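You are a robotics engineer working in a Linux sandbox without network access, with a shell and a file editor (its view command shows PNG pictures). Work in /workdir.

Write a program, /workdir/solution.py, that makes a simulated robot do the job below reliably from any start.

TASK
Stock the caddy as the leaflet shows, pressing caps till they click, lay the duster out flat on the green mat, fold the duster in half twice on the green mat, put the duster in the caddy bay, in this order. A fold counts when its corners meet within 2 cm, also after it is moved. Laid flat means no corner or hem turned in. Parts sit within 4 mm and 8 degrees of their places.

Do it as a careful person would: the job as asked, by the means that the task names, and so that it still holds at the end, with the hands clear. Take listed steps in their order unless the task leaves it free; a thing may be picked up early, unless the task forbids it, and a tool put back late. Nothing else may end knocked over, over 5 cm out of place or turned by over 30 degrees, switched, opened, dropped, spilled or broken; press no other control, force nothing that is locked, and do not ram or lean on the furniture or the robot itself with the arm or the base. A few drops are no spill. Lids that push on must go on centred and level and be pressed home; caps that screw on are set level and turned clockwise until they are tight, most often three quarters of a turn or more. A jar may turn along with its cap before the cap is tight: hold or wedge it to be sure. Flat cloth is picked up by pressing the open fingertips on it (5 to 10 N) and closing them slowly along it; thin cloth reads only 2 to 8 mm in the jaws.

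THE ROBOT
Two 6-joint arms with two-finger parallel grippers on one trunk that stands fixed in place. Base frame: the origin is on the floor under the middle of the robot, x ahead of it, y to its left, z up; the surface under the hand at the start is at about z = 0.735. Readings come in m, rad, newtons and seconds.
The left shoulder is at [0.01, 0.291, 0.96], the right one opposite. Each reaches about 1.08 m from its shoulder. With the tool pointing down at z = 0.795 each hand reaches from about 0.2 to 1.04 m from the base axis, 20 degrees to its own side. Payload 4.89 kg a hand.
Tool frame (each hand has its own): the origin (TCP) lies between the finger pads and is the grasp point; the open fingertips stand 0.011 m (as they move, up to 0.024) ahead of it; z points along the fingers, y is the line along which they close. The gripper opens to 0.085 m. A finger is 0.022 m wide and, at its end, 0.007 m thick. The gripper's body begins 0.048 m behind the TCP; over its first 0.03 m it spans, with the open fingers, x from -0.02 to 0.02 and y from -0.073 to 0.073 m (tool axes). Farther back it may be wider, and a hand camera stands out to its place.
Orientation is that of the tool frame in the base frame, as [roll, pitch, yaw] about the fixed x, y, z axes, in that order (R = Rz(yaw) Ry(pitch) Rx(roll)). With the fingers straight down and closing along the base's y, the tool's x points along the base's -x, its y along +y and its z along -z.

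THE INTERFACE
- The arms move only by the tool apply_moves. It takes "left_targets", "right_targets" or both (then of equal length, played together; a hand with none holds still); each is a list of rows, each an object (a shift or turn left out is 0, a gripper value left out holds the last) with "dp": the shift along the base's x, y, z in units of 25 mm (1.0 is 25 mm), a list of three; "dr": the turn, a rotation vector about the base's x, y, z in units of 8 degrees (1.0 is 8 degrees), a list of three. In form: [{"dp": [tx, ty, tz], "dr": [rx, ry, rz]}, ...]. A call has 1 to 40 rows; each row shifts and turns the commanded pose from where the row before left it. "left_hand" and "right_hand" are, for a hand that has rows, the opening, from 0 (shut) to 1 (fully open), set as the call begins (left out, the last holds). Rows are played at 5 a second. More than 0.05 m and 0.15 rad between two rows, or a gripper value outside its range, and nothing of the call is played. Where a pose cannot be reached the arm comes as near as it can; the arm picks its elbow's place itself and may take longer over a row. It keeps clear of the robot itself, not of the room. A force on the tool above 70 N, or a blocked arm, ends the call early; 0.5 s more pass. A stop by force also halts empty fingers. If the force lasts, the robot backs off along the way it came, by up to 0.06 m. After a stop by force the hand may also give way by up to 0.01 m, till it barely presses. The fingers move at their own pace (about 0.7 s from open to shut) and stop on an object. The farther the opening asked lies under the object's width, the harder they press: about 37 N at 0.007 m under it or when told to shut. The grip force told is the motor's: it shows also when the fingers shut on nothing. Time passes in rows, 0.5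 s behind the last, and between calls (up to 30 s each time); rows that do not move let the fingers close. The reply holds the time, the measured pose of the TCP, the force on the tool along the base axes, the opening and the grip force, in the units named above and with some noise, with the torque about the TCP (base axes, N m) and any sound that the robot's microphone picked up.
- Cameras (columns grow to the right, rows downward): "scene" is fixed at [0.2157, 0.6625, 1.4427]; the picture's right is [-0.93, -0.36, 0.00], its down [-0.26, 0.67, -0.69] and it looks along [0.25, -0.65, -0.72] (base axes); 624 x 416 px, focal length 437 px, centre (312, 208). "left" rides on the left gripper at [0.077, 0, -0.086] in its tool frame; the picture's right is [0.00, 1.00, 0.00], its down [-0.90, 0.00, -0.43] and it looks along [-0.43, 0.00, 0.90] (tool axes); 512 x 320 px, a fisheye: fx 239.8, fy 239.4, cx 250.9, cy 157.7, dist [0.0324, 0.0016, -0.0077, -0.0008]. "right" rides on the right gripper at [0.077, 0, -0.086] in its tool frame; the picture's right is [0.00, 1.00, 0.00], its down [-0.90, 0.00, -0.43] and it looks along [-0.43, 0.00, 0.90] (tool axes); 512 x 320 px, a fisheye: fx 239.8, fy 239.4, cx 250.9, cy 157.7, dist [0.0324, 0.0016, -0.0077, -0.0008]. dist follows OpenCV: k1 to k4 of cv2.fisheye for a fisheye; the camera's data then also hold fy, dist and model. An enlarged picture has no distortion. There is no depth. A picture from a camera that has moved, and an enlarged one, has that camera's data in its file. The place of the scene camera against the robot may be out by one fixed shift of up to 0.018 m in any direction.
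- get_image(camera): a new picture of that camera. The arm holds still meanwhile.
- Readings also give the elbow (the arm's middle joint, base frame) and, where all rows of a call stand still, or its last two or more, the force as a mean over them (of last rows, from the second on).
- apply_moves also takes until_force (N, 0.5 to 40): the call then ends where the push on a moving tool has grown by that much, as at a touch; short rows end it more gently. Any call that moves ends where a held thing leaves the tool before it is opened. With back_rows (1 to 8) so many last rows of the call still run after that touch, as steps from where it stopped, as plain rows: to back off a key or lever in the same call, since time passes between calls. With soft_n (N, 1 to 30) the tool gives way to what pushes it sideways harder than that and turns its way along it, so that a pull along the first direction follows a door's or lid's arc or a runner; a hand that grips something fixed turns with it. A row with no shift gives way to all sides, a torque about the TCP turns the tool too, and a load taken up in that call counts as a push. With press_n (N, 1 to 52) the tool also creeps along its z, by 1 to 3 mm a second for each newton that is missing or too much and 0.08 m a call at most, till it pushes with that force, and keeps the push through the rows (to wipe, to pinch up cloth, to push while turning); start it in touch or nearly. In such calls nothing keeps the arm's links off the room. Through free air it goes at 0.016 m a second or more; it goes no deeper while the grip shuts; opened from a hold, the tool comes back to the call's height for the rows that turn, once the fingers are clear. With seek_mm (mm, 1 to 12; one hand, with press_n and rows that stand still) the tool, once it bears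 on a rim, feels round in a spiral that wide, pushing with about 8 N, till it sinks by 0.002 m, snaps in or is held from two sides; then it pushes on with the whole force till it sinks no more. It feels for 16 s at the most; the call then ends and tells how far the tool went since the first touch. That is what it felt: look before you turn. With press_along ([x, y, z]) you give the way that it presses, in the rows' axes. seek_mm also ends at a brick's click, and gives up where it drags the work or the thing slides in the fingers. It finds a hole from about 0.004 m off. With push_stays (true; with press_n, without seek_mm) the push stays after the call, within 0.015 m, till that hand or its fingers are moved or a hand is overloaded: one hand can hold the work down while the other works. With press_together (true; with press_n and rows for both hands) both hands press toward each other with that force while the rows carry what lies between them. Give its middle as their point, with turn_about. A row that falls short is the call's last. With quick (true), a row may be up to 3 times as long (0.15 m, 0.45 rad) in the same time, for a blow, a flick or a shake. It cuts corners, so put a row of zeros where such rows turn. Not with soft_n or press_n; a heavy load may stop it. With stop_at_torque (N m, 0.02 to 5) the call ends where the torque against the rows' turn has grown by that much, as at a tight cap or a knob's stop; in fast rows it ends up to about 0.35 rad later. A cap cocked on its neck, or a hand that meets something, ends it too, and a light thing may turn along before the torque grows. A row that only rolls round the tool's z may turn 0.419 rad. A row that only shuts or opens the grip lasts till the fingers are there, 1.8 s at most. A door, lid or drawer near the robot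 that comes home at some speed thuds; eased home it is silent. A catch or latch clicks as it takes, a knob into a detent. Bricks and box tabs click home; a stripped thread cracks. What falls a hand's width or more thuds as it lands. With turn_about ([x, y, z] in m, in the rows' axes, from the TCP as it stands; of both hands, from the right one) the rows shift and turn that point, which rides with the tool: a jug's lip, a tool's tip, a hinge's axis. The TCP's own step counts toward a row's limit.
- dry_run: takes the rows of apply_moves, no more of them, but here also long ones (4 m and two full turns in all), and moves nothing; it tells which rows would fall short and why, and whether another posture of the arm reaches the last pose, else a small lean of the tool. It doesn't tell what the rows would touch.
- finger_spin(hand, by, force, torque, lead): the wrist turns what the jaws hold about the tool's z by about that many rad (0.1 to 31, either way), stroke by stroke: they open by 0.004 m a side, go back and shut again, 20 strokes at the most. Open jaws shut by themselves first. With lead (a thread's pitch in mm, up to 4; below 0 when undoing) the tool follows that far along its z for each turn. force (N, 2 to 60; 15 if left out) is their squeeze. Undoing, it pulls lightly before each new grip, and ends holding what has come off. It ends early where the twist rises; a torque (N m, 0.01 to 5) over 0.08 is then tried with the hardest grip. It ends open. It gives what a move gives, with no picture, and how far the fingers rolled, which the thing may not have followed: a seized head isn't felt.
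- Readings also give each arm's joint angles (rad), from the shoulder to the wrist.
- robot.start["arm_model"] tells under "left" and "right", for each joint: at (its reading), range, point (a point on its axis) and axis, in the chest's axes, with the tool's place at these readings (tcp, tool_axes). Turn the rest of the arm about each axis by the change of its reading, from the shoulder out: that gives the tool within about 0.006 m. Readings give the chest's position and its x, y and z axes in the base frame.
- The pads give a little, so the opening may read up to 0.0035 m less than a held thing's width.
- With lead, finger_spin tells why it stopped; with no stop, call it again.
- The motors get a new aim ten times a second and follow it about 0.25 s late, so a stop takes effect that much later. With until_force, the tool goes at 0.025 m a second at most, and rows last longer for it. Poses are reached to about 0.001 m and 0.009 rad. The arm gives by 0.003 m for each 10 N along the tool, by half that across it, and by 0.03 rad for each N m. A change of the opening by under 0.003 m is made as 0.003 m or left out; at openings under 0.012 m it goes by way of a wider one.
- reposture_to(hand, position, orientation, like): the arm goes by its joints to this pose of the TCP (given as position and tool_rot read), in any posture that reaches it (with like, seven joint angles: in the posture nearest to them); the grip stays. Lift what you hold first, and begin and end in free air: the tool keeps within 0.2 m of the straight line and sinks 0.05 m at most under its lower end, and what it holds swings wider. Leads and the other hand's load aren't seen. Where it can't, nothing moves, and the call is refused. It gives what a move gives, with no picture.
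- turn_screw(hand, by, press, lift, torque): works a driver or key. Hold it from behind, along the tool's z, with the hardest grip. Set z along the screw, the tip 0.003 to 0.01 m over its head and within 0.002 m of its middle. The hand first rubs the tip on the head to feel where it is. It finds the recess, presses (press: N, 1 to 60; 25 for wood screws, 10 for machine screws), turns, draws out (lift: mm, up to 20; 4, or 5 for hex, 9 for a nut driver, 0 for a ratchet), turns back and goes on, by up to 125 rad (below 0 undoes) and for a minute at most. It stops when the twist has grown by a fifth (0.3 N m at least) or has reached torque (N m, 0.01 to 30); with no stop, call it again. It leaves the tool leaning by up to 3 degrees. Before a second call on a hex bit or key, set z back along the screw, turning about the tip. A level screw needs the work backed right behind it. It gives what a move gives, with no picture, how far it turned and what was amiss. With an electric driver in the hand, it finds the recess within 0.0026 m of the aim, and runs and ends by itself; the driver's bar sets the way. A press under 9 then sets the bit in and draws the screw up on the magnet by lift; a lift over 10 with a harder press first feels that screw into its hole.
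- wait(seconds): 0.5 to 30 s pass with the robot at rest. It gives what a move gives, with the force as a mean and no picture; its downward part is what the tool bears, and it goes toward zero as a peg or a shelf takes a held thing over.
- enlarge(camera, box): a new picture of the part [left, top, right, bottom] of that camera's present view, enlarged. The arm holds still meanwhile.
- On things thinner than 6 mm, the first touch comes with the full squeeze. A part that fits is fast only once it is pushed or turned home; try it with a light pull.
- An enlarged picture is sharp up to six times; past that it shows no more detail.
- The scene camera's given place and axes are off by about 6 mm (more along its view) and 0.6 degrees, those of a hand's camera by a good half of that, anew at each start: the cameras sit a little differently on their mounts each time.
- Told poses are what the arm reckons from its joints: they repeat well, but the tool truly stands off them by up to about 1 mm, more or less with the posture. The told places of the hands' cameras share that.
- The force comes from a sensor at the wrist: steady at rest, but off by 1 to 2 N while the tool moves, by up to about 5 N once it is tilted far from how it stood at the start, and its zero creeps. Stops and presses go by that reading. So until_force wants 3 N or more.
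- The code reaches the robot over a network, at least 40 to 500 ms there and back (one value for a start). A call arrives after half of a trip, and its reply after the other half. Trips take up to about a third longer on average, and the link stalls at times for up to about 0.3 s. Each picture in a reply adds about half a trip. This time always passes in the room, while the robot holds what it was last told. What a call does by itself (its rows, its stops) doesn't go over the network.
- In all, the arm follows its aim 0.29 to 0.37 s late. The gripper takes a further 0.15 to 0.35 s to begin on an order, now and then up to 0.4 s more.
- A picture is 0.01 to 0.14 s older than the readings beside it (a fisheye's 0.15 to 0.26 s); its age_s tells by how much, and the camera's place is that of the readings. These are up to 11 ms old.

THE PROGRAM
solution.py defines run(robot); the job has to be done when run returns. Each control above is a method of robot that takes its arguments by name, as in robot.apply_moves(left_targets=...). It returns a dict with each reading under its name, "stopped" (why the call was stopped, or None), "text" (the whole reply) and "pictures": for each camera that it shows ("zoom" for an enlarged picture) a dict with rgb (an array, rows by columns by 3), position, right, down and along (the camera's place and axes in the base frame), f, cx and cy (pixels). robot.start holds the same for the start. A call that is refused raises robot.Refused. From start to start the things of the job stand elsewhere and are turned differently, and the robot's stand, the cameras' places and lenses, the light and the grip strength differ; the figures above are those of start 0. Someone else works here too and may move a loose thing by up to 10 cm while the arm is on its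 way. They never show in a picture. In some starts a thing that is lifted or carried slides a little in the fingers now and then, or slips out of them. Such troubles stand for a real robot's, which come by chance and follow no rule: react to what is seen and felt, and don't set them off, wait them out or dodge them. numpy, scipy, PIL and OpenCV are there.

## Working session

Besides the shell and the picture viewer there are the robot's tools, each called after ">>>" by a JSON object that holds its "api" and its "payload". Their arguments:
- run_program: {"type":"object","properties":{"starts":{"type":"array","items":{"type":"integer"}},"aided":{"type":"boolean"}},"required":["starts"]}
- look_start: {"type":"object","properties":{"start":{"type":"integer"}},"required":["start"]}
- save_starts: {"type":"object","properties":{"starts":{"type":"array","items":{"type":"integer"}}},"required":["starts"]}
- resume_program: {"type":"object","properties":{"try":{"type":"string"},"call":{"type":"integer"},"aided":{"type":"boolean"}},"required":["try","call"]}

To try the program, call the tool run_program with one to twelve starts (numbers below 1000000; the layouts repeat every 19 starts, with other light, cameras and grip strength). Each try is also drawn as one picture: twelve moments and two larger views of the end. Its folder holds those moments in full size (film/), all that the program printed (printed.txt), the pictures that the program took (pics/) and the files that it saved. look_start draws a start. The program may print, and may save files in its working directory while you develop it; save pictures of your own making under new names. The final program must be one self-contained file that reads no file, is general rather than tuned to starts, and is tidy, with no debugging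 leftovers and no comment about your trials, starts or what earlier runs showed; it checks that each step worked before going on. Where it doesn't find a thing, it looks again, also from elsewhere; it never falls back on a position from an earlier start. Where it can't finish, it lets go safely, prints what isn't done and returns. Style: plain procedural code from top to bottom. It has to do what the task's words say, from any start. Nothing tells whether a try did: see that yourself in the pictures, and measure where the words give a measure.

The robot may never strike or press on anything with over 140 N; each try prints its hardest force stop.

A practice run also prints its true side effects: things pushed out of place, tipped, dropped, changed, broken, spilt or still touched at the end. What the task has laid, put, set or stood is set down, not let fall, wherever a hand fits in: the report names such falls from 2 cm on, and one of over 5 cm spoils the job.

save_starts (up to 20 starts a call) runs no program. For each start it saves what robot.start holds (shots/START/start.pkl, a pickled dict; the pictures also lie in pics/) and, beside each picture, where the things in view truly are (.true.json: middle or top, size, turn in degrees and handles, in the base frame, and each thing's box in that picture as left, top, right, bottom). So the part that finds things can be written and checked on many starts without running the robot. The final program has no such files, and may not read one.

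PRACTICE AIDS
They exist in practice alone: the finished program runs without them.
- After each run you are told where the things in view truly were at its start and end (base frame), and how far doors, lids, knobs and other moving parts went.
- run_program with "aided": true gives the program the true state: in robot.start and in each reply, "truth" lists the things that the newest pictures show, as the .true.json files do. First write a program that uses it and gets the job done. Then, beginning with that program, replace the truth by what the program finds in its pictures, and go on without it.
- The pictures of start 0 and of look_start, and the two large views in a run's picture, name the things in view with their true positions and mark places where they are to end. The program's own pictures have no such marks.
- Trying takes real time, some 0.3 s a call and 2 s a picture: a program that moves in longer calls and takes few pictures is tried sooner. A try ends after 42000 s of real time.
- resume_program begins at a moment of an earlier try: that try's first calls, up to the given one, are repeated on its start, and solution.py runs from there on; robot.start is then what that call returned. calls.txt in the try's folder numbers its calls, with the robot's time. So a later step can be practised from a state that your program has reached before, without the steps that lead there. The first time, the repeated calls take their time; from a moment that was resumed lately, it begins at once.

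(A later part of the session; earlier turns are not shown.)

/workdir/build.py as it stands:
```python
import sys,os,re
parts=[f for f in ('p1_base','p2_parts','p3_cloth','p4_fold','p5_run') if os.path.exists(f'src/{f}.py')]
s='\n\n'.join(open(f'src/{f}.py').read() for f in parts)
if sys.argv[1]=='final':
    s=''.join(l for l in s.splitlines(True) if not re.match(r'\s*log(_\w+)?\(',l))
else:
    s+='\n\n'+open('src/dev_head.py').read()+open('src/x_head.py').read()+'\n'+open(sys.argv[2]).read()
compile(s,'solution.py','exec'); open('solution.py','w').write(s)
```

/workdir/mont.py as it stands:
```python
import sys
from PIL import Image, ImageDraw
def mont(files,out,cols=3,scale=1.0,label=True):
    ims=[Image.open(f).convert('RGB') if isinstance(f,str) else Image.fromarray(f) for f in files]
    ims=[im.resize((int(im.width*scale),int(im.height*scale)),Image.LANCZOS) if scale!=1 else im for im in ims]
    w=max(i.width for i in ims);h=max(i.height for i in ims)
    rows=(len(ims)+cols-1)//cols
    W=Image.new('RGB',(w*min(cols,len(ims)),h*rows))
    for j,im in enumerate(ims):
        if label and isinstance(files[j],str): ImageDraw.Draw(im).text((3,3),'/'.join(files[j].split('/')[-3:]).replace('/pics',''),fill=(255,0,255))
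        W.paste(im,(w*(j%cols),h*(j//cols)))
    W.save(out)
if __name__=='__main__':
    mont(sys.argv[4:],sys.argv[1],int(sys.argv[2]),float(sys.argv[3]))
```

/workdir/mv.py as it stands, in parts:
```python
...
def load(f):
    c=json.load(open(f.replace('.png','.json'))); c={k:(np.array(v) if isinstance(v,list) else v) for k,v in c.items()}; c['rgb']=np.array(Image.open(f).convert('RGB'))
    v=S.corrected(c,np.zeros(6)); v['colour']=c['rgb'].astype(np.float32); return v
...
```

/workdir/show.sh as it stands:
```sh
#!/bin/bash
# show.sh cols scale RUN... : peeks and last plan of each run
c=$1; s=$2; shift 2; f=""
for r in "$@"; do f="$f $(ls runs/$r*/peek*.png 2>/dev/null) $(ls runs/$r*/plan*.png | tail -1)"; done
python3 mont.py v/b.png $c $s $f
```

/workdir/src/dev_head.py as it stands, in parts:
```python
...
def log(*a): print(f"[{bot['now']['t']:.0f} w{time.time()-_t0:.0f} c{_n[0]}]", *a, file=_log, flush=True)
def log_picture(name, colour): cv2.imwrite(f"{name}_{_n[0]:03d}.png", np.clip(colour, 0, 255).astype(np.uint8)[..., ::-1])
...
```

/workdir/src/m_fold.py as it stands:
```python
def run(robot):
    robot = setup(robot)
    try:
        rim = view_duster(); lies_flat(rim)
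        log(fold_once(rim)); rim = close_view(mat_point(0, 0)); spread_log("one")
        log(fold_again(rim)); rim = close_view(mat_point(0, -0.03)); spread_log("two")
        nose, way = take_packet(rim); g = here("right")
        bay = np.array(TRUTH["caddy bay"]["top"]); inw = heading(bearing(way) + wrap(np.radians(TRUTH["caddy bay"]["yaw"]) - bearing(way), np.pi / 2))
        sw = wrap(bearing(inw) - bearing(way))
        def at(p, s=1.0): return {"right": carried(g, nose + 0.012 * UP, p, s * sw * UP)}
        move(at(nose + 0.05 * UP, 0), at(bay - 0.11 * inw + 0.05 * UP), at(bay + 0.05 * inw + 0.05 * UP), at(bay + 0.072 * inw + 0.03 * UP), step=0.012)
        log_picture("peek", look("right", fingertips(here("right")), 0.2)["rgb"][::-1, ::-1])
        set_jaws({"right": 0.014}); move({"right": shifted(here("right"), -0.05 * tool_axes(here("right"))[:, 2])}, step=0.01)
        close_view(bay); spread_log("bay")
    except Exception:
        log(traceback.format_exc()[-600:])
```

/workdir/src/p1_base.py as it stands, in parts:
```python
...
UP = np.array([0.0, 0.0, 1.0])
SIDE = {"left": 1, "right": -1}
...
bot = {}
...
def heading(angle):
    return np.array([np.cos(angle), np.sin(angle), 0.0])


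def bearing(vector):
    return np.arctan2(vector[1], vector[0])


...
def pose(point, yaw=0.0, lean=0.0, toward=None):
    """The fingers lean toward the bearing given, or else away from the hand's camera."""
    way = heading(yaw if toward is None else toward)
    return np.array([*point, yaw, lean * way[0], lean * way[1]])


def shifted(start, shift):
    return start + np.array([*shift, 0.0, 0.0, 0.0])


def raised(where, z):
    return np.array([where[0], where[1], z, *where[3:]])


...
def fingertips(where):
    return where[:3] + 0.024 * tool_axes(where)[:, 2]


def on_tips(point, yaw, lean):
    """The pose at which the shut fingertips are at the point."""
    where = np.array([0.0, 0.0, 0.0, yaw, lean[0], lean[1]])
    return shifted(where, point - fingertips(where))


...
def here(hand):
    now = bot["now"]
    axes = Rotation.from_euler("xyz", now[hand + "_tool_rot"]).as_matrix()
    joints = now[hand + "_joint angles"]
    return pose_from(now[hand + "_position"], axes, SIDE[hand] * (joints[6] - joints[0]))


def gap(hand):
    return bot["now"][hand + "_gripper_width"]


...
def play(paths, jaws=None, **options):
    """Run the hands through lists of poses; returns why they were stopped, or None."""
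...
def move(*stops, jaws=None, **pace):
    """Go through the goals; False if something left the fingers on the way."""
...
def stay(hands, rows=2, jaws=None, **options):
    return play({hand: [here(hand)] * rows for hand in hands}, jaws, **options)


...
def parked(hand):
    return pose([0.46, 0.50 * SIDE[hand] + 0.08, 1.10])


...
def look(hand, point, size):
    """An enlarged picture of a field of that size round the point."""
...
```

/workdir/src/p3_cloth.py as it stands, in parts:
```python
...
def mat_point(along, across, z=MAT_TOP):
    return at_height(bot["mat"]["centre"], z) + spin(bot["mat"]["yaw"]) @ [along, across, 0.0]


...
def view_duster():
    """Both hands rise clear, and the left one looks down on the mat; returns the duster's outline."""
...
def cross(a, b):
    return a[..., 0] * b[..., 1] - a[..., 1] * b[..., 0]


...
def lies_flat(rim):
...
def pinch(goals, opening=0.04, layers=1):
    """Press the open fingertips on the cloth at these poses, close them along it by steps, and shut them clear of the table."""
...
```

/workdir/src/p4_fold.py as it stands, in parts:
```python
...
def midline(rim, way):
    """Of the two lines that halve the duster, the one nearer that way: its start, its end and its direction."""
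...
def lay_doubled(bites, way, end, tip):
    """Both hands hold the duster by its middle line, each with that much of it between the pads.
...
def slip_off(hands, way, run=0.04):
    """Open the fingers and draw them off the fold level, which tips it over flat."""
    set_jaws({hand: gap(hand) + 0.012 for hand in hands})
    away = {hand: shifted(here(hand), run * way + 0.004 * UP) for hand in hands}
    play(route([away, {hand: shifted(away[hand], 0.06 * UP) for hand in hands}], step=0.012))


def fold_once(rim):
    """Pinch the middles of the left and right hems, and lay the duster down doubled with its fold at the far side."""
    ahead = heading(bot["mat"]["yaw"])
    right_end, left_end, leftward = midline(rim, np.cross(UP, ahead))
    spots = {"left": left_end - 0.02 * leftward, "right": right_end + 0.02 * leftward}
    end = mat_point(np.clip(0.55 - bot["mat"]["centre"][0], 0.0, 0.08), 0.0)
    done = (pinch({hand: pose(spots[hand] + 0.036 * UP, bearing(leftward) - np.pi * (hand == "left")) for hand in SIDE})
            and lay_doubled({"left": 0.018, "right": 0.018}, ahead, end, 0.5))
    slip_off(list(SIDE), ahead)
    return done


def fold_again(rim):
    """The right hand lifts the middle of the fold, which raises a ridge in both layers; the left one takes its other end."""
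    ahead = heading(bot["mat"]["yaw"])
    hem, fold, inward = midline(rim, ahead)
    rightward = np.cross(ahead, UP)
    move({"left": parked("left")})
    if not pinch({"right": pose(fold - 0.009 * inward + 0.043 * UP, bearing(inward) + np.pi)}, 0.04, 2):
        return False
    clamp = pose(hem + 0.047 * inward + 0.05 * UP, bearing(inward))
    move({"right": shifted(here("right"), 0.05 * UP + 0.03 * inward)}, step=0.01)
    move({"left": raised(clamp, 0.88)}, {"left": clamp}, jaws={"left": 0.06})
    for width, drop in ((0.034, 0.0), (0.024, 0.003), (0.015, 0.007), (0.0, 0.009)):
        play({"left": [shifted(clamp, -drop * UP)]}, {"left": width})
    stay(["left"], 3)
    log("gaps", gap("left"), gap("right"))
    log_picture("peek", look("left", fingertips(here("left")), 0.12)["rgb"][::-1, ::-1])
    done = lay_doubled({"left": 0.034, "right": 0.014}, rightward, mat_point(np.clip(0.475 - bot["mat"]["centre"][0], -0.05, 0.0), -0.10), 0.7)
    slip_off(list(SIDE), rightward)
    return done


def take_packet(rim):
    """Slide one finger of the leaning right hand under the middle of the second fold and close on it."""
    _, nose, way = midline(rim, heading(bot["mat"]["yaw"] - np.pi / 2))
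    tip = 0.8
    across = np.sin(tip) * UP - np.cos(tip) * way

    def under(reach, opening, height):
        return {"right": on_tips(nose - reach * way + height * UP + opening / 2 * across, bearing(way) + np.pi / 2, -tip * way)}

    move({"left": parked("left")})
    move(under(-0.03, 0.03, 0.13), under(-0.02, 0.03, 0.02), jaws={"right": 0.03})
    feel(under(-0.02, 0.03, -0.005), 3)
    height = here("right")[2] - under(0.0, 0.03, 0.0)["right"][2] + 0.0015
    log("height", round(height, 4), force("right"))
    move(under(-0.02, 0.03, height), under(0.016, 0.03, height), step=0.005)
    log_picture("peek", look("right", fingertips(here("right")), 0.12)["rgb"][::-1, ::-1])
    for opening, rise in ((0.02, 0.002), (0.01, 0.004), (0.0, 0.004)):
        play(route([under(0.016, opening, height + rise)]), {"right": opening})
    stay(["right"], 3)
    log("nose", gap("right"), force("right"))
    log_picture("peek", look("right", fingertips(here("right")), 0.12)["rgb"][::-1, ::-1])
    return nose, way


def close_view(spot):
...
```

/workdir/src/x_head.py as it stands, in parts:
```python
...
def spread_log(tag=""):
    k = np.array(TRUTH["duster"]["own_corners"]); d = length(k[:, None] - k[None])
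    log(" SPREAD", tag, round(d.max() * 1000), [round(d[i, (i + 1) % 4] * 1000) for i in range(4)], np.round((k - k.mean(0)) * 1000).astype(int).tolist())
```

View /workdir/runs/044_start0/film.png

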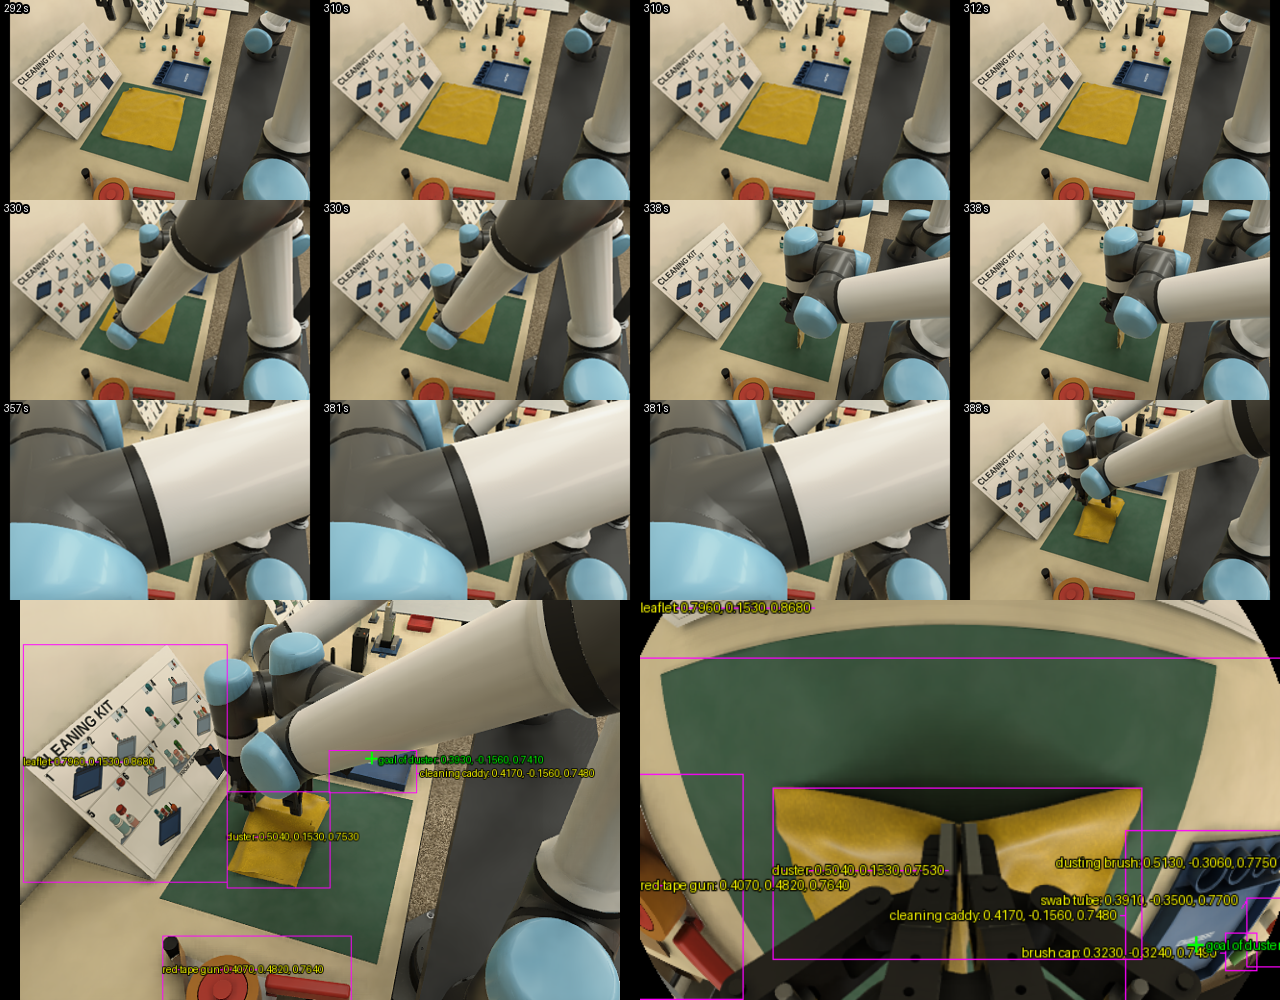

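```bash
cd /workdir && cat src/m_tent.py; cut -c1-300 runs/043_start0/log.txt; tail -8 runs/044_start0/calls.txt | cut -c1-300; python3 -c "
import pickle
s=pickle.load(open('shots/0/start.pkl','rb'))
import pprint; pprint.pprint(s['arm_model'])"
```

```text
def run(robot):
    robot = setup(robot); V = runno() - 42
    try:
        rim = close_view(mat_point(0, 0.03)); yaw = bot["mat"]["yaw"]
        m, n = midlines(rim)[0]; inw = at_height(unit(n - m), 0); facing = bearing(m - n) - np.pi / 2; fw = heading(facing)
        def T(tag):
            robot.get_image(camera="scene"); k = np.array(TRUTH["duster"]["own_corners"]) - here("right")[:3]
            log(" T", tag, np.round(k @ spin(facing) * 1000).astype(int).tolist())
        move({"left": parked("left")})
        pinch({"right": pose(at_height(n, 0.78) - 0.009 * inw, facing + np.pi / 2)}, 0.04, 2)
        move({"right": shifted(here("right"), 0.05 * UP + 0.03 * inw)}, step=0.01); T("up")
        c = at_height(m, MAT_TOP) + 0.031 * inw
        def pk(z, size=0.12): log_picture("peek", look("left", fingertips(here("left")) + z * UP, size)["rgb"][::-1, ::-1])
        if V == 0:
            def hook(into, up, opening, along=0.0): return {"left": on_tips(c + into * inw + up * UP + (along - opening / 2 - 0.0035) * fw, facing - np.pi / 2, 0.95 * inw)}
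            move(hook(-0.04, 0.13, 0.04), hook(-0.03, 0.016, 0.04), jaws={"left": 0.04}, step=0.03)
            move(hook(0.013, 0.016, 0.04), step=0.006)
            for w in (0.028, 0.016, 0.0):
                play(route([hook(0.013, 0.016, w, -0.003)]), {"left": w})
            set_jaws({"left": 0.0}); log("gaps", gap("left"), gap("right")); T("clamped")
            grips = {h: here(h) for h in SIDE}; apex = {"left": c - 0.006 * fw + 0.013 * inw + 0.042 * UP, "right": fingertips(grips["right"]) + 0.014 * UP}
            def ridge(x, z, share=0.0):
                turns = {"left": (Rotation.from_rotvec(-share * np.pi / 2 * inw) * Rotation.from_rotvec(share * 0.8 * UP)).as_rotvec(), "right": -0.6 * share * inw}
                return {h: carried(grips[h], apex[h], at_height(apex[h], MAT_TOP + z) + x * fw, turns[h]) for h in SIDE}
            move(ridge(0, 0.165), ridge(-0.14, 0.165), step=0.012); T("lifted"); pk(-0.04, 0.25)
            move(ridge(-0.13, 0.145), ridge(-0.07, 0.108, 0.25), ridge(-0.03, 0.075, 0.6), ridge(0.01, 0.04, 1.0), step=0.012)
            feel(ridge(0.025, 0.019, 1.0), 6); T("laid"); pk(0.0, 0.2); log(force("left"))
            l = here("left"); across = tool_axes(l)[:, 1]; across = across * np.sign(across[2])
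            play({"left": [shifted(l, 0.009 * across)] * 3}, {"left": 0.02})
            move({"left": shifted(here("left"), -0.035 * inw)}, step=0.006); pk(0.0, 0.2); T("unhooked")
            slip_off(["right"], facing)
        else:
            l = pose(c + 0.016 * inw + 0.024 * UP, facing - np.pi / 2)
            move({"left": raised(l, 0.88)}, {"left": shifted(l, 0.026 * UP)}, jaws={"left": 0.06})
            for w, h in ((0.034, 0.026), (0.024, 0.023), (0.015, 0.019), (0.0, 0.017)):
                play({"left": [shifted(l, h * UP)]}, {"left": w})
            set_jaws({"left": 0.0}); log("gaps", gap("left"), gap("right")); T("clamped"); pk(0.0)
            grips = {h: here(h) for h in SIDE}; apex = {"left": fingertips(grips["left"]) + 0.034 * UP, "right": fingertips(grips["right"]) + 0.014 * UP}
            def ridge(x, z, turn=0.0): return {h: carried(grips[h], apex[h], at_height(apex[h], MAT_TOP + z) + x * fw, -turn * inw) for h in SIDE}
            move(ridge(0, 0.175), ridge(-0.14, 0.175), step=0.012); T("lifted")
            move(ridge(-0.13, 0.15), ridge(-0.07, 0.108, 0.2), ridge(0.02, 0.034, 0.7), step=0.012); T("laid"); pk(0.0, 0.2)
            move({"right": shifted(here("right"), -0.01 * UP + 0.003 * fw)})
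            slip_off(list(SIDE), facing)
        close_view(mat_point(0, 0)); spread_log()
        k = np.array(TRUTH["duster"]["own_corners"]).mean(0)
        v = look_from("left", k + 0.07 * fw, 0.25, facing - np.pi / 2, 1.1, field=0.8); log_picture("peek", v["rgb"][::-1, ::-1])
    except Exception:
        log(traceback.format_exc()[-600:])
[363 w8 c6]  T view 0.52 0.751 [[322, 230, 745], [615, 249, 748], [614, 252, 738], [329, 220, 747]]
[363 w8 c6] frame [0.299 0.148 0.294 0.149]
[384 w89 c15] trace [((40,4,13),(32,5,23),(25,6,28),(20,5,31),(12,5,35))]
[388 w112 c17] pinched ['right'] [0.0021] [np.float64(0.7684)]
[390 w124 c19]  T up [[-109, 140, -72], [111, 132, -69], [117, 141, -76], [-106, 128, -70]]
[403 w193 c25] gaps 0.0108 0.0021
[403 w194 c26]  T clamped [[-104, 140, -72], [101, 134, -69], [110, 140, -76], [-104, 127, -70]]
[408 w233 c29]  T lifted [[-7, 126, -152], [22, 127, -150], [15, 135, -161], [0, 119, -168]]
[414 w267 c31]  T laid [[-137, 134, -28], [-130, 126, -41], [-132, 120, -28], [-144, 126, -23]]
[426 w304 c38]  T view 0.26 0.761 [[358, 196, 752], [368, 190, 738], [364, 182, 751], [351, 185, 755]]
[426 w304 c38] frame [0.161 0.151 0.151 0.142]
[426 w304 c38]  SPREAD  25 [18, 16, 14, 13] [[-2, 8, 3], [8, 2, -11], [4, -6, 2], [-9, -3, 6]]
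223 371.6 s apply_moves
224 373.7 s apply_moves
225 374.7 s apply_moves
226 380.7 s apply_moves
227 382.7 s apply_moves
228 385.8 s apply_moves
229 386.8 s apply_moves
230 387.8 s apply_moves
{'left': {'at': [0.3728, 0.24539, 0.0, 1.57272, 1.81811, 1.57149, 0.37298],
          'axis': [[0.0, 0.0, -1.0],
                   [0.3641, 0.9313, 0.0],
                   [0.0, 0.0, 0.0],
                   [0.3641, 0.9313, 0.0],
                   [-0.3641, -0.9313, 0.0],
                   [0.9313, -0.3641, 0.0],
                   [-0.0002, -0.0006, 1.0]],
          'point': [[0.06, 0.42, 0.0],
                    [0.0098, 0.2915, 0.0],
                    [0.0098, 0.2915, 0.0],
                    [0.1536, 0.3759, 0.4123],
                    [0.5076, 0.2375, 0.3163],
                    [0.4613, 0.1192, 0.3163],
                    [0.5545, 0.0829, 0.2163]],
          'range': [[-2.96706, 2.96706],
                    [-1.65806, 1.95477],
                    [0.0, 0.0],
                    [0.03491, 2.86234],
                    [-1.15192, 4.76475],
                    [-2.96706, 2.96706],
                    [-3.05433, 3.05433]],
          'slides': [False, False, False, False, False, False, False],
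          'tcp': [0.5545, 0.0829, 0.0743],
          'tool_axes': [[-1.0, -0.0003, -0.0002],
                        [-0.0003, 1.0, 0.0006],
                        [0.0002, 0.0006, -1.0]]},
 'right': {'at': [-0.514, -0.00227, 0.0, 1.85563, 1.85354, 1.5708, -0.51435],
           'axis': [[0.0, 0.0, 1.0],
                    [0.4916, 0.8708, 0.0],
                    [0.0, 0.0, 0.0],
                    [0.4916, 0.8708, 0.0],
                    [-0.4916, -0.8708, 0.0],
                    [-0.8708, 0.4916, -0.0001],
                    [0.0001, 0.0, -1.0]],
           'point': [[0.06, -0.42, 0.0],
                     [0.1278, -0.2998, 0.0],
                     [0.1278, -0.2998, 0.0],
                     [0.0626, -0.4134, 0.425],
                     [0.3904, -0.5985, 0.3157],
                     [0.4529, -0.4879, 0.3157],
                     [0.54, -0.5371, 0.2157]],
           'range': [[-2.96706, 2.96706],
                     [-1.65806, 1.95477],
                     [0.0, 0.0],
                     [0.03491, 2.86234],
                     [-1.15192, 4.76475],
                     [-2.96706, 2.96706],
                     [-3.05433, 3.05433]],
           'slides': [False, False, False, False, False, False, False],
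           'tcp': [0.54, -0.5371, 0.0736],
           'tool_axes': [[-1.0, -0.0003, -0.0001],
                         [-0.0003, 1.0, 0.0],
                         [0.0001, 0.0, -1.0]]}}
```

```bash
cd /workdir && python3 - <<'E'
import re
p='src/p4_fold.py'; s=open(p).read()
s=s.replace('clamp = pose(hem + 0.047 * inward + 0.05 * UP, bearing(inward))','clamp = on_tips(hem + 0.05 * inward + 0.026 * UP, bearing(inward), 0.2 * inward)')
open(p,'w').write(s)
p='src/m_fold.py'; s=open(p).read()
s=s.replace('''        rim = view_duster(); lies_flat(rim)
        log(fold_once(rim)); rim = close_view(mat_point(0, 0)); spread_log("one")
''','''        rim = close_view(mat_point(0, 0)); spread_log("one")
''')
open(p,'w').write(s)
E
python3 build.py dev src/m_fold.py
```

```text
(no output)
```

>>> {"api": "resume_program", "payload": {"try": "044_start0", "call": 215, "aided": true}}

```text
start 0: the program ran to its end; ended at 448 s after 56 calls; force stops 0; side effects: none; picture: runs/045_start0/film.png
truly, at the start (base frame, m): cleaning caddy middle [0.417, -0.156, 0.748], turned -88.0 degrees; cleaner bottle middle [0.706, -0.31, 0.779], turned -120.0 degrees; swab tube middle [0.391, -0.35, 0.77], turned -94.0 degrees; dusting brush middle [0.513, -0.306, 0.775], turned -5.0 degrees; air blower middle [0.398, -0.481, 0.787], turned 50.0 degrees; bottle cap middle [0.591, -0.359, 0.747], turned 0.0 degrees; tube cap middle [0.521, -0.357, 0.745], turned -156.0 degrees; brush cap middle [0.323, -0.324, 0.749], turned 140.0 degrees; duster middle [0.694, -0.178, 0.755], its own corners [[0.612, -0.231, 0.739], [0.607, -0.146, 0.741], [0.744, -0.201, 0.755], [0.746, -0.27, 0.736]], 21% lying open; green mat top [0.458, 0.171, 0.737], turned -86.0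 degrees; caddy bay top [0.393, -0.156, 0.741], turned -88.0 degrees; radio housing middle [0.563, -0.574, 0.795], turned -86.0 degrees; short antenna middle [0.628, -0.499, 0.784], turned 94.0 degrees; channel knob middle [0.46, -0.531, 0.745], turned 94.0 degrees; antenna holder middle [0.628, -0.499, 0.747], turned -86.0 degrees; volume knob middle [0.435, -0.612, 0.743], turned 94.0 degrees
truly, at the end (base frame, m): cleaning caddy middle [0.417, -0.156, 0.748], turned -88.0 degrees; cleaner bottle middle [0.706, -0.31, 0.779], turned -120.0 degrees; swab tube middle [0.391, -0.35, 0.77], turned -94.0 degrees; dusting brush middle [0.513, -0.306, 0.775], turned -5.0 degrees; air blower middle [0.398, -0.481, 0.787], turned 50.0 degrees; bottle cap middle [0.591, -0.359, 0.747], turned 0.0 degrees; tube cap middle [0.521, -0.357, 0.745], turned -156.0 degrees; brush cap middle [0.323, -0.324, 0.749], turned 140.0 degrees; duster middle [0.504, 0.151, 0.744], its own corners [[0.44, 0.044, 0.744], [0.425, 0.246, 0.743], [0.42, 0.262, 0.738], [0.449, 0.047, 0.745]], 40% lying open; green mat top [0.458, 0.171, 0.737], turned -86.0 degrees; caddy bay top [0.393, -0.156, 0.741], turned -88.0 degrees; radio housing middle [0.563, -0.574, 0.795], turned -86.0 degrees; short antenna middle [0.628, -0.499, 0.784], turned 94.0 degrees; channel knob middle [0.46, -0.531, 0.745], turned 94.0 degrees; antenna holder middle [0.628, -0.499, 0.747], turned -86.0 degrees; volume knob middle [0.435, -0.612, 0.743], turned 94.0 degrees
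truly, parts that move: spares carton right top flap turns from 90 (shut) to 0 (open) degrees: -0 at the start, -0 to -0 on the way, -0 at the end; spares carton right wall turns from 90 (shut) to 0 (open) degrees: 2 at the start, 2 to 2 on the way, 2 at the end; spares carton back top flap turns from 90 (shut) to 0 (open) degrees: 0 at the start, 0 to 0 on the way, 0 at the end
```

```bash
cd /workdir && cut -c1-300 runs/045_start0/log.txt; ./show.sh 3 0.6 045_start0
```

```text
[357 w162 c6]  T view 0.51 0.751 [[417, -1, 745], [402, 293, 747], [399, 294, 738], [423, 6, 746]]
[357 w162 c6] frame [0.147 0.301 0.15  0.293]
[357 w162 c6]  SPREAD one 296 [294, 10, 289, 9] [[7, -149, 1], [-8, 145, 3], [-11, 146, -6], [13, -142, 2]]
[377 w217 c15] trace [((40,6,12),(31,6,24),(26,5,28),(20,6,32),(14,4,34))]
[384 w253 c17] pinched ['right'] [0.0072] [np.float64(0.7659)]
[398 w332 c24] gaps 0.0039 0.0021
[398 w336 c26] DRY left hand would fall short: row 5, 6 (row 5: the arm would meet the other arm; short by 0.039 m and 0.175 rad; no clear posture reaches the 
[398 w338 c27] DRY left hand would fall short: row 5, 6 (row 5: the arm would meet the other arm; short by 0.039 m and 0.175 rad; no clear posture reaches the 
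[398 w339 c28] DRY left hand would fall short: row 5, 6 (row 5: the arm would meet the other arm; short by 0.039 m and 0.175 rad; no clear posture reaches the 
[398 w341 c29] DRY left hand would fall short: row 5, 6 (row 5: the arm would meet the other arm; short by 0.039 m and 0.175 rad; no clear posture reaches the 
[398 w342 c30] DRY left hand would fall short: row 5, 6 (row 5: the arm would meet the other arm; short by 0.039 m and 0.175 rad; no clear posture reaches the 
[398 w344 c31] DRY left hand would fall short: row 5, 6 (row 5: the arm would meet the other arm; short by 0.039 m and 0.175 rad; no clear posture reaches the 
[398 w345 c32] DRY left hand would fall short: row 5, 6 (row 5: the arm would meet the other arm; short by 0.039 m and 0.175 rad; no clear posture reaches the 
[398 w346 c33] DRY left hand would fall short: row 5, 6 (row 5: the arm would meet the other arm; short by 0.039 m and 0.175 rad; no clear posture reaches the 
[398 w348 c34] DRY left hand would fall short: row 5, 6 (row 5: the arm would meet the other arm; short by 0.039 m and 0.175 rad; no clear posture reaches the 
[404 w373 c36] False
[412 w388 c39]  T view 0.41 0.782 [[440, 43, 743], [425, 246, 743], [420, 262, 738], [449, 46, 744]]
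[412 w388 c39] frame [0.148 0.237 0.146 0.247]
[412 w388 c39]  SPREAD two 220 [204, 17, 218, 10] [[7, -106, 1], [-9, 97, 1], [-14, 113, -4], [16, -103, 2]]
[421 w404 c42] height 0.0057 [1.5 3.9 1.4]
[430 w448 c48] nose 0.0 [1.9 2.9 1.3]
[448 w487 c56]  T view 0.4 0.782 [[440, 44, 744], [425, 246, 743], [420, 262, 738], [449, 47, 745]]
[448 w487 c56] frame [0.147 0.041 0.145 0.06 ]
[448 w487 c56]  SPREAD bay 219 [203, 17, 217, 10] [[7, -106, 1], [-9, 96, 0], [-14, 112, -5], [16, -103, 2]]
```

View /workdir/v/b.png

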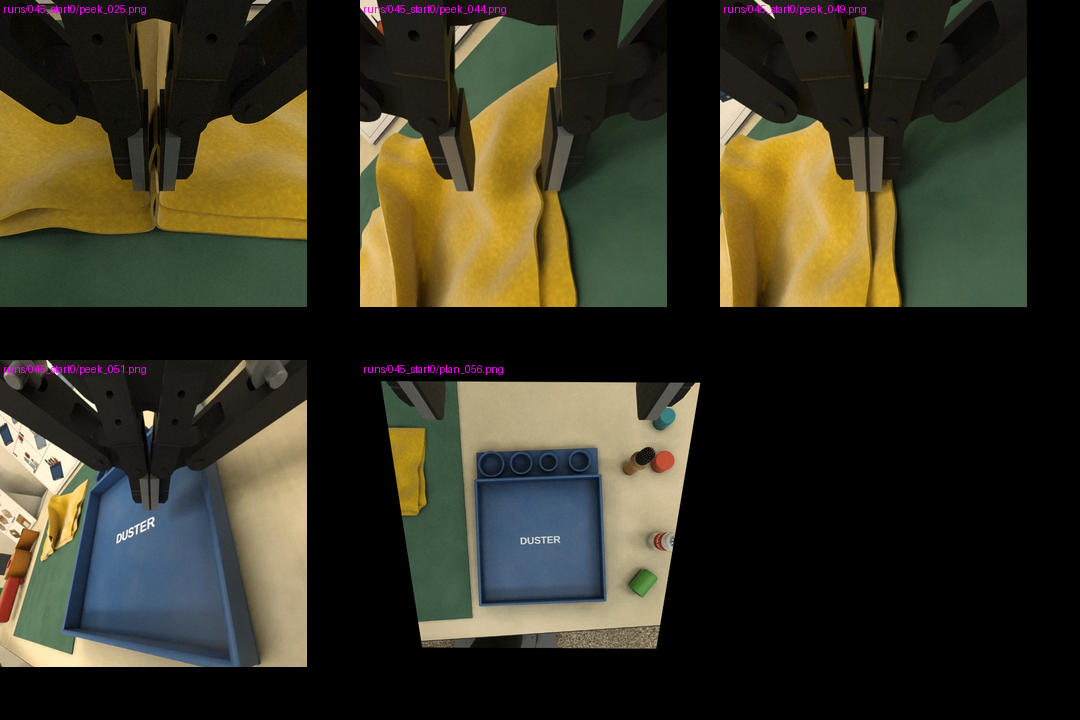

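```bash
cd /workdir && python3 - <<'E'
p='src/p4_fold.py'; s=open(p).read()
a=s.index('def fold_once'); b=s.index('def take_packet')
s=s[:a]+'''def fold_once(rim):
    """Pinch the middles of the near and far hems, and lay the duster down doubled with its fold to the right."""
    ahead = heading(bot["mat"]["yaw"])
    rightward = np.cross(ahead, UP)
    near, far, along = midline(rim, ahead)
    grips = {"left": pose(far - 0.02 * along + 0.036 * UP, bearing(along) - np.pi),
             "right": pose(near + 0.02 * along + 0.036 * UP, bearing(along))}
    done = pinch(grips) and lay_doubled({"left": 0.018, "right": 0.018}, rightward, mat_point(0.0, -0.10), 0.5)
    slip_off(list(SIDE), rightward)
    return done


def fold_again(rim):
    """The right hand lifts the middle of the fold, which raises a ridge in both layers; the left one takes its other end."""
    ahead = heading(bot["mat"]["yaw"])
    hem, fold, inward = midline(rim, np.cross(ahead, UP))
    way = ahead if bot["mat"]["centre"][0] < 0.55 else -ahead
    move({"left": parked("left")})
    if not pinch({"right": pose(fold - 0.009 * inward + 0.043 * UP, bearing(inward) + np.pi)}, 0.04, 2):
        return False
    clamp = pose(hem + 0.047 * inward + 0.05 * UP, bearing(inward))
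    move({"right": shifted(here("right"), 0.05 * UP + 0.03 * inward)}, step=0.01)
    move({"left": raised(clamp, 0.88)}, {"left": clamp}, jaws={"left": 0.06})
    for width, drop in ((0.034, 0.0), (0.024, 0.003), (0.015, 0.007), (0.0, 0.009)):
        play({"left": [shifted(clamp, -drop * UP)]}, {"left": width})
    stay(["left"], 3)
    log("gaps", gap("left"), gap("right"))
    log_picture("peek", look("left", fingertips(here("left")), 0.12)["rgb"][::-1, ::-1])
    done = lay_doubled({"left": 0.034, "right": 0.014}, way, mat_point(0.0, -0.06), 0.7)
    slip_off(list(SIDE), way)
    return done


'''+s[b:]
open(p,'w').write(s)
p='src/m_fold.py'; s=open(p).read()
s=s.replace('''        rim = close_view(mat_point(0, 0)); spread_log("one")
''','''        rim = view_duster(); lies_flat(rim)
        assert fold_once(rim); rim = close_view(mat_point(0, 0)); spread_log("one")
''').replace("log(fold_again(rim));","assert fold_again(rim);")
open(p,'w').write(s)
E
python3 build.py dev src/m_fold.py
```

```text
(no output)
```

>>> {"api": "resume_program", "payload": {"try": "032_start0", "call": 189, "aided": true}}

```text
start 0: the program ran to its end; ended at 450 s after 71 calls; force stops 0; side effects: none; picture: runs/046_start0/film.png
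truly, at the start (base frame, m): cleaning caddy middle [0.417, -0.156, 0.748], turned -88.0 degrees; cleaner bottle middle [0.706, -0.31, 0.779], turned -120.0 degrees; swab tube middle [0.391, -0.35, 0.77], turned -94.0 degrees; dusting brush middle [0.513, -0.306, 0.775], turned -5.0 degrees; air blower middle [0.398, -0.481, 0.787], turned 50.0 degrees; bottle cap middle [0.591, -0.359, 0.747], turned 0.0 degrees; tube cap middle [0.521, -0.357, 0.745], turned -156.0 degrees; brush cap middle [0.323, -0.324, 0.749], turned 140.0 degrees; duster middle [0.694, -0.178, 0.755], its own corners [[0.612, -0.231, 0.739], [0.607, -0.146, 0.741], [0.744, -0.201, 0.755], [0.746, -0.27, 0.736]], 21% lying open; green mat top [0.458, 0.171, 0.737], turned -86.0 degrees; caddy bay top [0.393, -0.156, 0.741], turned -88.0 degrees; radio housing middle [0.563, -0.574, 0.795], turned -86.0 degrees; short antenna middle [0.628, -0.499, 0.784], turned 94.0 degrees; channel knob middle [0.46, -0.531, 0.745], turned 94.0 degrees; antenna holder middle [0.628, -0.499, 0.747], turned -86.0 degrees; volume knob middle [0.435, -0.612, 0.743], turned 94.0 degrees
truly, at the end (base frame, m): cleaning caddy middle [0.417, -0.156, 0.748], turned -88.0 degrees; cleaner bottle middle [0.706, -0.31, 0.779], turned -120.0 degrees; swab tube middle [0.391, -0.35, 0.77], turned -94.0 degrees; dusting brush middle [0.513, -0.306, 0.775], turned -5.0 degrees; air blower middle [0.398, -0.481, 0.787], turned 50.0 degrees; bottle cap middle [0.591, -0.359, 0.747], turned 0.0 degrees; tube cap middle [0.521, -0.357, 0.745], turned -156.0 degrees; brush cap middle [0.323, -0.324, 0.749], turned 140.0 degrees; duster middle [0.381, -0.175, 0.753], its own corners [[0.308, -0.161, 0.744], [0.338,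 -0.154, 0.744], [0.317, -0.064, 0.759], [0.321, -0.076, 0.75]], 34% lying open; green mat top [0.458, 0.171, 0.737], turned -86.0 degrees; caddy bay top [0.393, -0.156, 0.741], turned -88.0 degrees; radio housing middle [0.563, -0.574, 0.795], turned -86.0 degrees; short antenna middle [0.628, -0.499, 0.784], turned 94.0 degrees; channel knob middle [0.46, -0.531, 0.745], turned 94.0 degrees; antenna holder middle [0.628, -0.499, 0.747], turned -86.0 degrees; volume knob middle [0.435, -0.612, 0.743], turned 94.0 degrees
truly, parts that move: spares carton right top flap turns from 90 (shut) to 0 (open) degrees: -0 at the start, -0 to -0 on the way, -0 at the end; spares carton back top flap turns from 90 (shut) to 0 (open) degrees: 0 at the start, 0 to 0 on the way, 0 at the end; spares carton right wall turns from 90 (shut) to 0 (open) degrees: 2 at the start, 2 to 2 on the way, 2 at the end; spares carton back wall turns from 90 (shut) to 0 (open) degrees: 178 at the start, 178 to 178 on the way, 178 at the end
```

```bash
cd /workdir && cut -c1-300 runs/046_start0/log.txt; ./show.sh 3 0.6 046_start0
```

```text
[314 w6 c6]  T view 0.99 0.75 [[384, -43, 738], [355, 250, 740], [643, 274, 749], [664, -1, 739]]
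[314 w6 c6] flat? 0.99 [0.291 0.277 0.289 0.289] [0.005 0.003 0.014 0.005]
[332 w65 c15] trace [((40,7,10),(33,6,19),(24,6,26),(16,5,29),(8,4,30)),((40,5,9),(33,5,17),(24,7,24),(16,5,27),(8,5,28))]
[335 w83 c17] pinched ['right', 'left'] [0.0024, 0.0024] [np.float64(0.7647), np.float64(0.7647)]
[340 w116 c20]  T hangs 0.09 0.908 [[-18, 4, -158], [-17, 10, -158], [272, 21, -154], [263, 6, -149]]
[340 w116 c20] gaps 0.0024 0.0024
[358 w180 c26]  T view 0.52 0.753 [[324, 182, 744], [330, 181, 748], [620, 196, 753], [614, 197, 747]]
[358 w180 c26] frame [0.299 0.148 0.299 0.15 ]
[358 w180 c26]  SPREAD one 296 [7, 290, 9, 290] [[-148, -7, -4], [-142, -8, 0], [148, 7, 5], [142, 8, -1]]
[375 w233 c35] trace [((40,5,13),(31,6,23),(26,6,27),(20,6,32),(12,5,33))]
[378 w251 c37] pinched ['right'] [0.0051] [np.float64(0.766)]
[392 w337 c44] gaps 0.0045 0.0021
[398 w383 c48]  T hangs 0.1 0.913 [[-30, 128, -175], [-26, 130, -148], [19, 122, -152], [-3, 119, -171]]
[398 w383 c48] gaps 0.0045 0.0021
[415 w456 c54]  T view 0.26 0.769 [[328, 154, 755], [355, 164, 745], [355, 145, 738], [328, 142, 738]]
[415 w456 c54] frame [0.173 0.158 0.142 0.137]
[415 w456 c54]  SPREAD two 36 [30, 20, 27, 21] [[-14, 3, 11], [13, 13, 1], [13, -6, -6], [-14, -9, -6]]
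[424 w470 c57] height 0.0144 [1.3 3.3 2.9]
[433 w525 c63] nose 0.006 [1.9 3.8 1.1]
[449 w590 c71]  T view 0.34 0.784 [[308, -161, 744], [338, -154, 744], [317, -64, 759], [321, -76, 750]]
[449 w590 c71] frame [0.234 0.118 0.219 0.156]
[449 w590 c71]  SPREAD bay 99 [31, 94, 16, 86] [[-13, -47, -5], [17, -40, -5], [-4, 50, 10], [0, 38, 1]]
```

View /workdir/v/b.png

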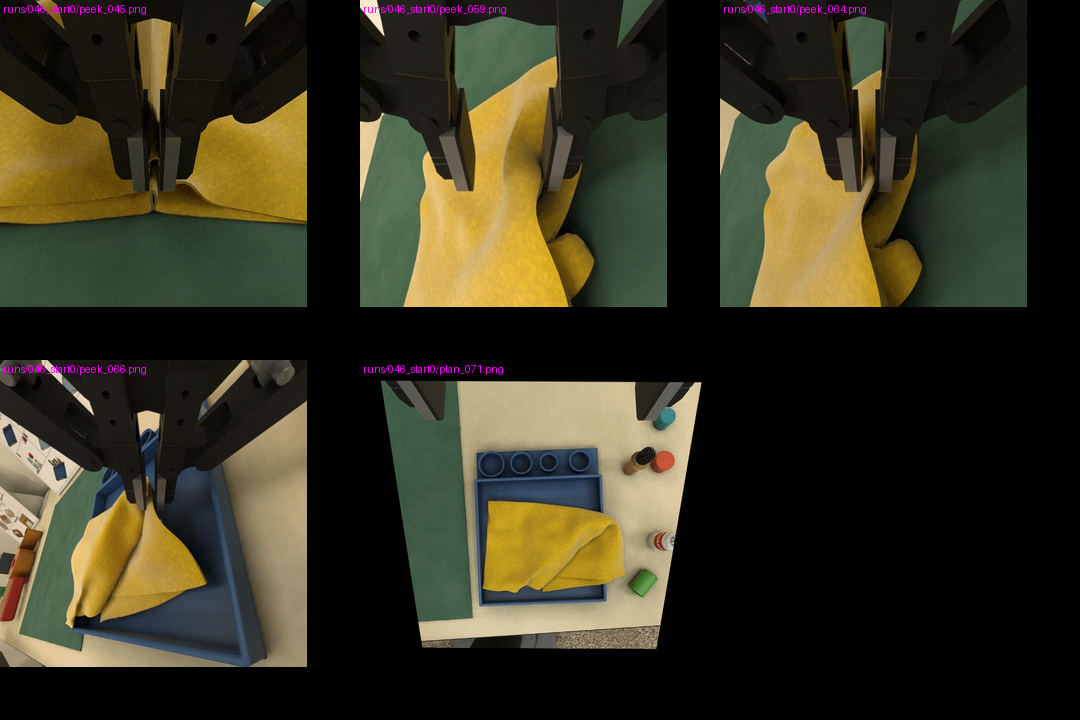

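```bash
cd /workdir; sed -n '/^def run(robot)/,$p' runs/035_start0/solution.py; cut -c1-250 runs/035_start0/log.txt; ls runs/035_start0; cut -c1-250 runs/042_start0/log.txt; python3 mont.py v/b.png 4 0.6 runs/035_start0/*_0*.png runs/046_start0/plan_054.png
```

```text
def run(robot):
    robot = setup(robot); V = runno() - 34
    try:
        rim = close_view(mat_point(0, 0.03)); yaw = bot["mat"]["yaw"]
        m, n = midlines(rim)[0]; inw = at_height(unit(n - m), 0); facing = bearing(m - n) - np.pi / 2; fw = heading(facing)
        move({"left": parked("left")})
        pinch({"right": pose(at_height(n, 0.78) - 0.009 * inw, facing + np.pi / 2)}, 0.04, 2)
        g = here("right"); N = fingertips(g)
        if V == 0:
            move({"right": shifted(g, 0.04 * UP + 0.03 * inw)}, step=0.01)
            lean = 0.5 * inw
            carry({"right": on_tips(N + 0.13 * UP + 0.02 * inw, g[3], 0.5 * lean)}, {"right": on_tips(N + 0.23 * UP - 0.07 * inw, g[3], lean)},
                  {"right": on_tips(N + 0.23 * UP - 0.07 * inw - 0.12 * fw, g[3], lean)}, step=0.012)
            log_truth("hangs", "right"); side_shot("peek")
            carry(*({"right": on_tips(N + h * UP - 0.07 * inw + x * fw, g[3], lean * s - t * fw)} for x, h, s, t in ((-0.10, 0.19, 1, 0), (-0.04, 0.15, 1, 0.1), (0.11, 0.025, 1, 0.4), (0.13, 0.006, 1, 0.4))), step=0.012)
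            log_truth("laid", "right"); side_shot("peek")
            slip_off(["right"], facing + np.pi / 4)
            close_view(mat_point(0, 0)); spread_log()
        else:
            move({"right": shifted(g, 0.05 * UP + 0.03 * inw)}, step=0.01); log_truth("up", "right")
            c = at_height(m, MAT_TOP) + 0.03 * inw
            v = look_from("left", c + 0.02 * UP, 0.22, facing - np.pi / 2, 1.0, field=0.6); log_picture("peek", v["rgb"])
            tilt = 0.95; opening = 0.07
            def hook(into, up, along=0.0, opening=opening): return on_tips(c + into * inw + up * UP + (along - opening / 2 - 0.0035) * fw, facing - np.pi / 2, tilt * inw)
            move({"left": hook(-0.03, 0.05)}, {"left": hook(-0.02, 0.010)}, jaws={"left": opening}, step=0.02)
            log_picture("peek", look("left", c + 0.02 * UP, 0.12)["rgb"]); log(force("left"))
            feel({"left": hook(0.03, 0.008)}, 4); log(force("left"))
            log_picture("peek", look("left", c + 0.02 * UP, 0.12)["rgb"])
            move({"left": shifted(here("left"), 0.02 * UP), "right": here("right")}, step=0.01)
            log_picture("peek", look("left", c + 0.04 * UP, 0.12)["rgb"])
            move({h: shifted(here(h), 0.125 * UP) for h in SIDE}, step=0.012); log_truth("lifted", "right")
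            log_picture("peek", look("left", c + 0.16 * UP, 0.16)["rgb"]); side_shot("peek")
            s = {h: here(h) for h in SIDE}
            move({h: shifted(s[h], -0.12 * fw) for h in SIDE}, step=0.012); log_truth("back", "right")
            move(*({h: shifted(s[h], x * fw + z * UP) for h in SIDE} for x, z in ((-0.11, -0.035), (-0.05, -0.07), (0.06, -0.14))), step=0.012); log_truth("laid", "right")
            log_picture("peek", look("left", c + 0.06 * fw + 0.02 * UP, 0.16)["rgb"])
            move({"right": shifted(here("right"), 0.015 * fw - 0.03 * UP), "left": shifted(here("left"), 0.005 * fw - 0.05 * inw)}, step=0.008)
            log_picture("peek", look("left", c + 0.06 * fw + 0.02 * UP, 0.16)["rgb"]); log_truth("unhooked", "right")
            move({"right": shifted(here("right"), 0.01 * fw - 0.015 * UP)}, step=0.008)
            slip_off(["right"], facing)
            close_view(mat_point(0, 0)); spread_log()
    except Exception:
        log(traceback.format_exc()[-600:])
[363 w6 c6]  T view 0.52 0.751 [[322, 230, 745], [615, 249, 748], [614, 252, 738], [329, 220, 747]]
[363 w6 c6] frame [0.299 0.148 0.293 0.149]
[381 w56 c15] trace [((40,5,13),(32,5,21),(26,6,26),(19,5,30),(13,5,32))]
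[388 w96 c17] pinched ['right'] [0.0063] [np.float64(0.7668)]
[390 w108 c19]  T up 0.41 0.803 [[-124, 128, -73], [99, 144, -70], [106, 153, -77], [-119, 118, -71]]
[398 w154 c25] [-0.2  1.8 -0.6]
[401 w168 c26] [-0.7  1.5 -0.4]
[406 w196 c31]  T lifted 0.11 0.929 [[-29, 112, -166], [25, 119, -159], [20, 138, -161], [-24, 112, -170]]
[410 w216 c36]  T back 0.11 0.929 [[-19, 113, -165], [28, 120, -158], [23, 138, -160], [-20, 112, -170]]
[415 w243 c38]  T laid 0.25 0.788 [[-157, 95, -54], [-123, 111, -61], [-126, 124, -52], [-155, 97, -54]]
[418 w266 c42]  T unhooked 0.27 0.761 [[-167, 87, -26], [-139, 109, -34], [-141, 118, -26], [-165, 89, -26]]
[432 w331 c48]  T view 0.28 0.759 [[414, 156, 749], [423, 188, 738], [424, 192, 747], [415, 158, 749]]
[432 w331 c48] frame [0.161 0.172 0.149 0.143]
[432 w331 c48]  SPREAD  37 [[-5, -18, 3], [4, 14, -8], [5, 18, 1], [-4, -16, 3]]
calls.txt
film
film.png
log.txt
peek_023.png
peek_025.png
peek_027.png
peek_029.png
peek_032.png
peek_034.png
peek_039.png
peek_041.png
pics
plan_006.png
plan_048.png
printed.txt
solution.py
views
[363 w7 c6]  T view 0.52 0.751 [[322, 230, 745], [615, 249, 748], [614, 252, 738], [329, 220, 747]]
[363 w7 c6] frame [0.299 0.148 0.293 0.149]
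[384 w90 c15] trace [((40,4,13),(32,5,23),(26,5,28),(19,5,32),(13,4,34))]
[391 w131 c17] pinched ['right'] [0.0063] [np.float64(0.7668)]
[393 w147 c19]  T up [[-109, 141, -72], [113, 132, -69], [121, 140, -76], [-106, 129, -70]]
[408 w234 c25] gaps 0.0024 0.0021
[408 w235 c26]  T clamped [[-106, 141, -72], [111, 132, -69], [120, 140, -76], [-104, 129, -70]]
[413 w274 c28]  T lifted [[-19, 138, -146], [43, 133, -139], [40, 143, -149], [-22, 130, -149]]
[421 w334 c32]  T laid [[-145, 126, -28], [-101, 128, -28], [-122, 134, -18], [-143, 111, -20]]
[421 w337 c33] [-0.7  1.5  1.1]
[425 w357 c37]  T unhooked [[-145, 126, -28], [-101, 128, -28], [-122, 133, -18], [-143, 111, -21]]
[437 w384 c42]  T view 0.28 0.763 [[359, 188, 738], [401, 195, 738], [380, 198, 749], [362, 174, 745]]
[437 w384 c42] frame [0.175 0.158 0.143 0.148]
[437 w384 c42]  SPREAD  45 [43, 24, 30, 16] [[-17, -1, -5], [25, 6, -5], [4, 9, 6], [-14, -15, 2]]
```

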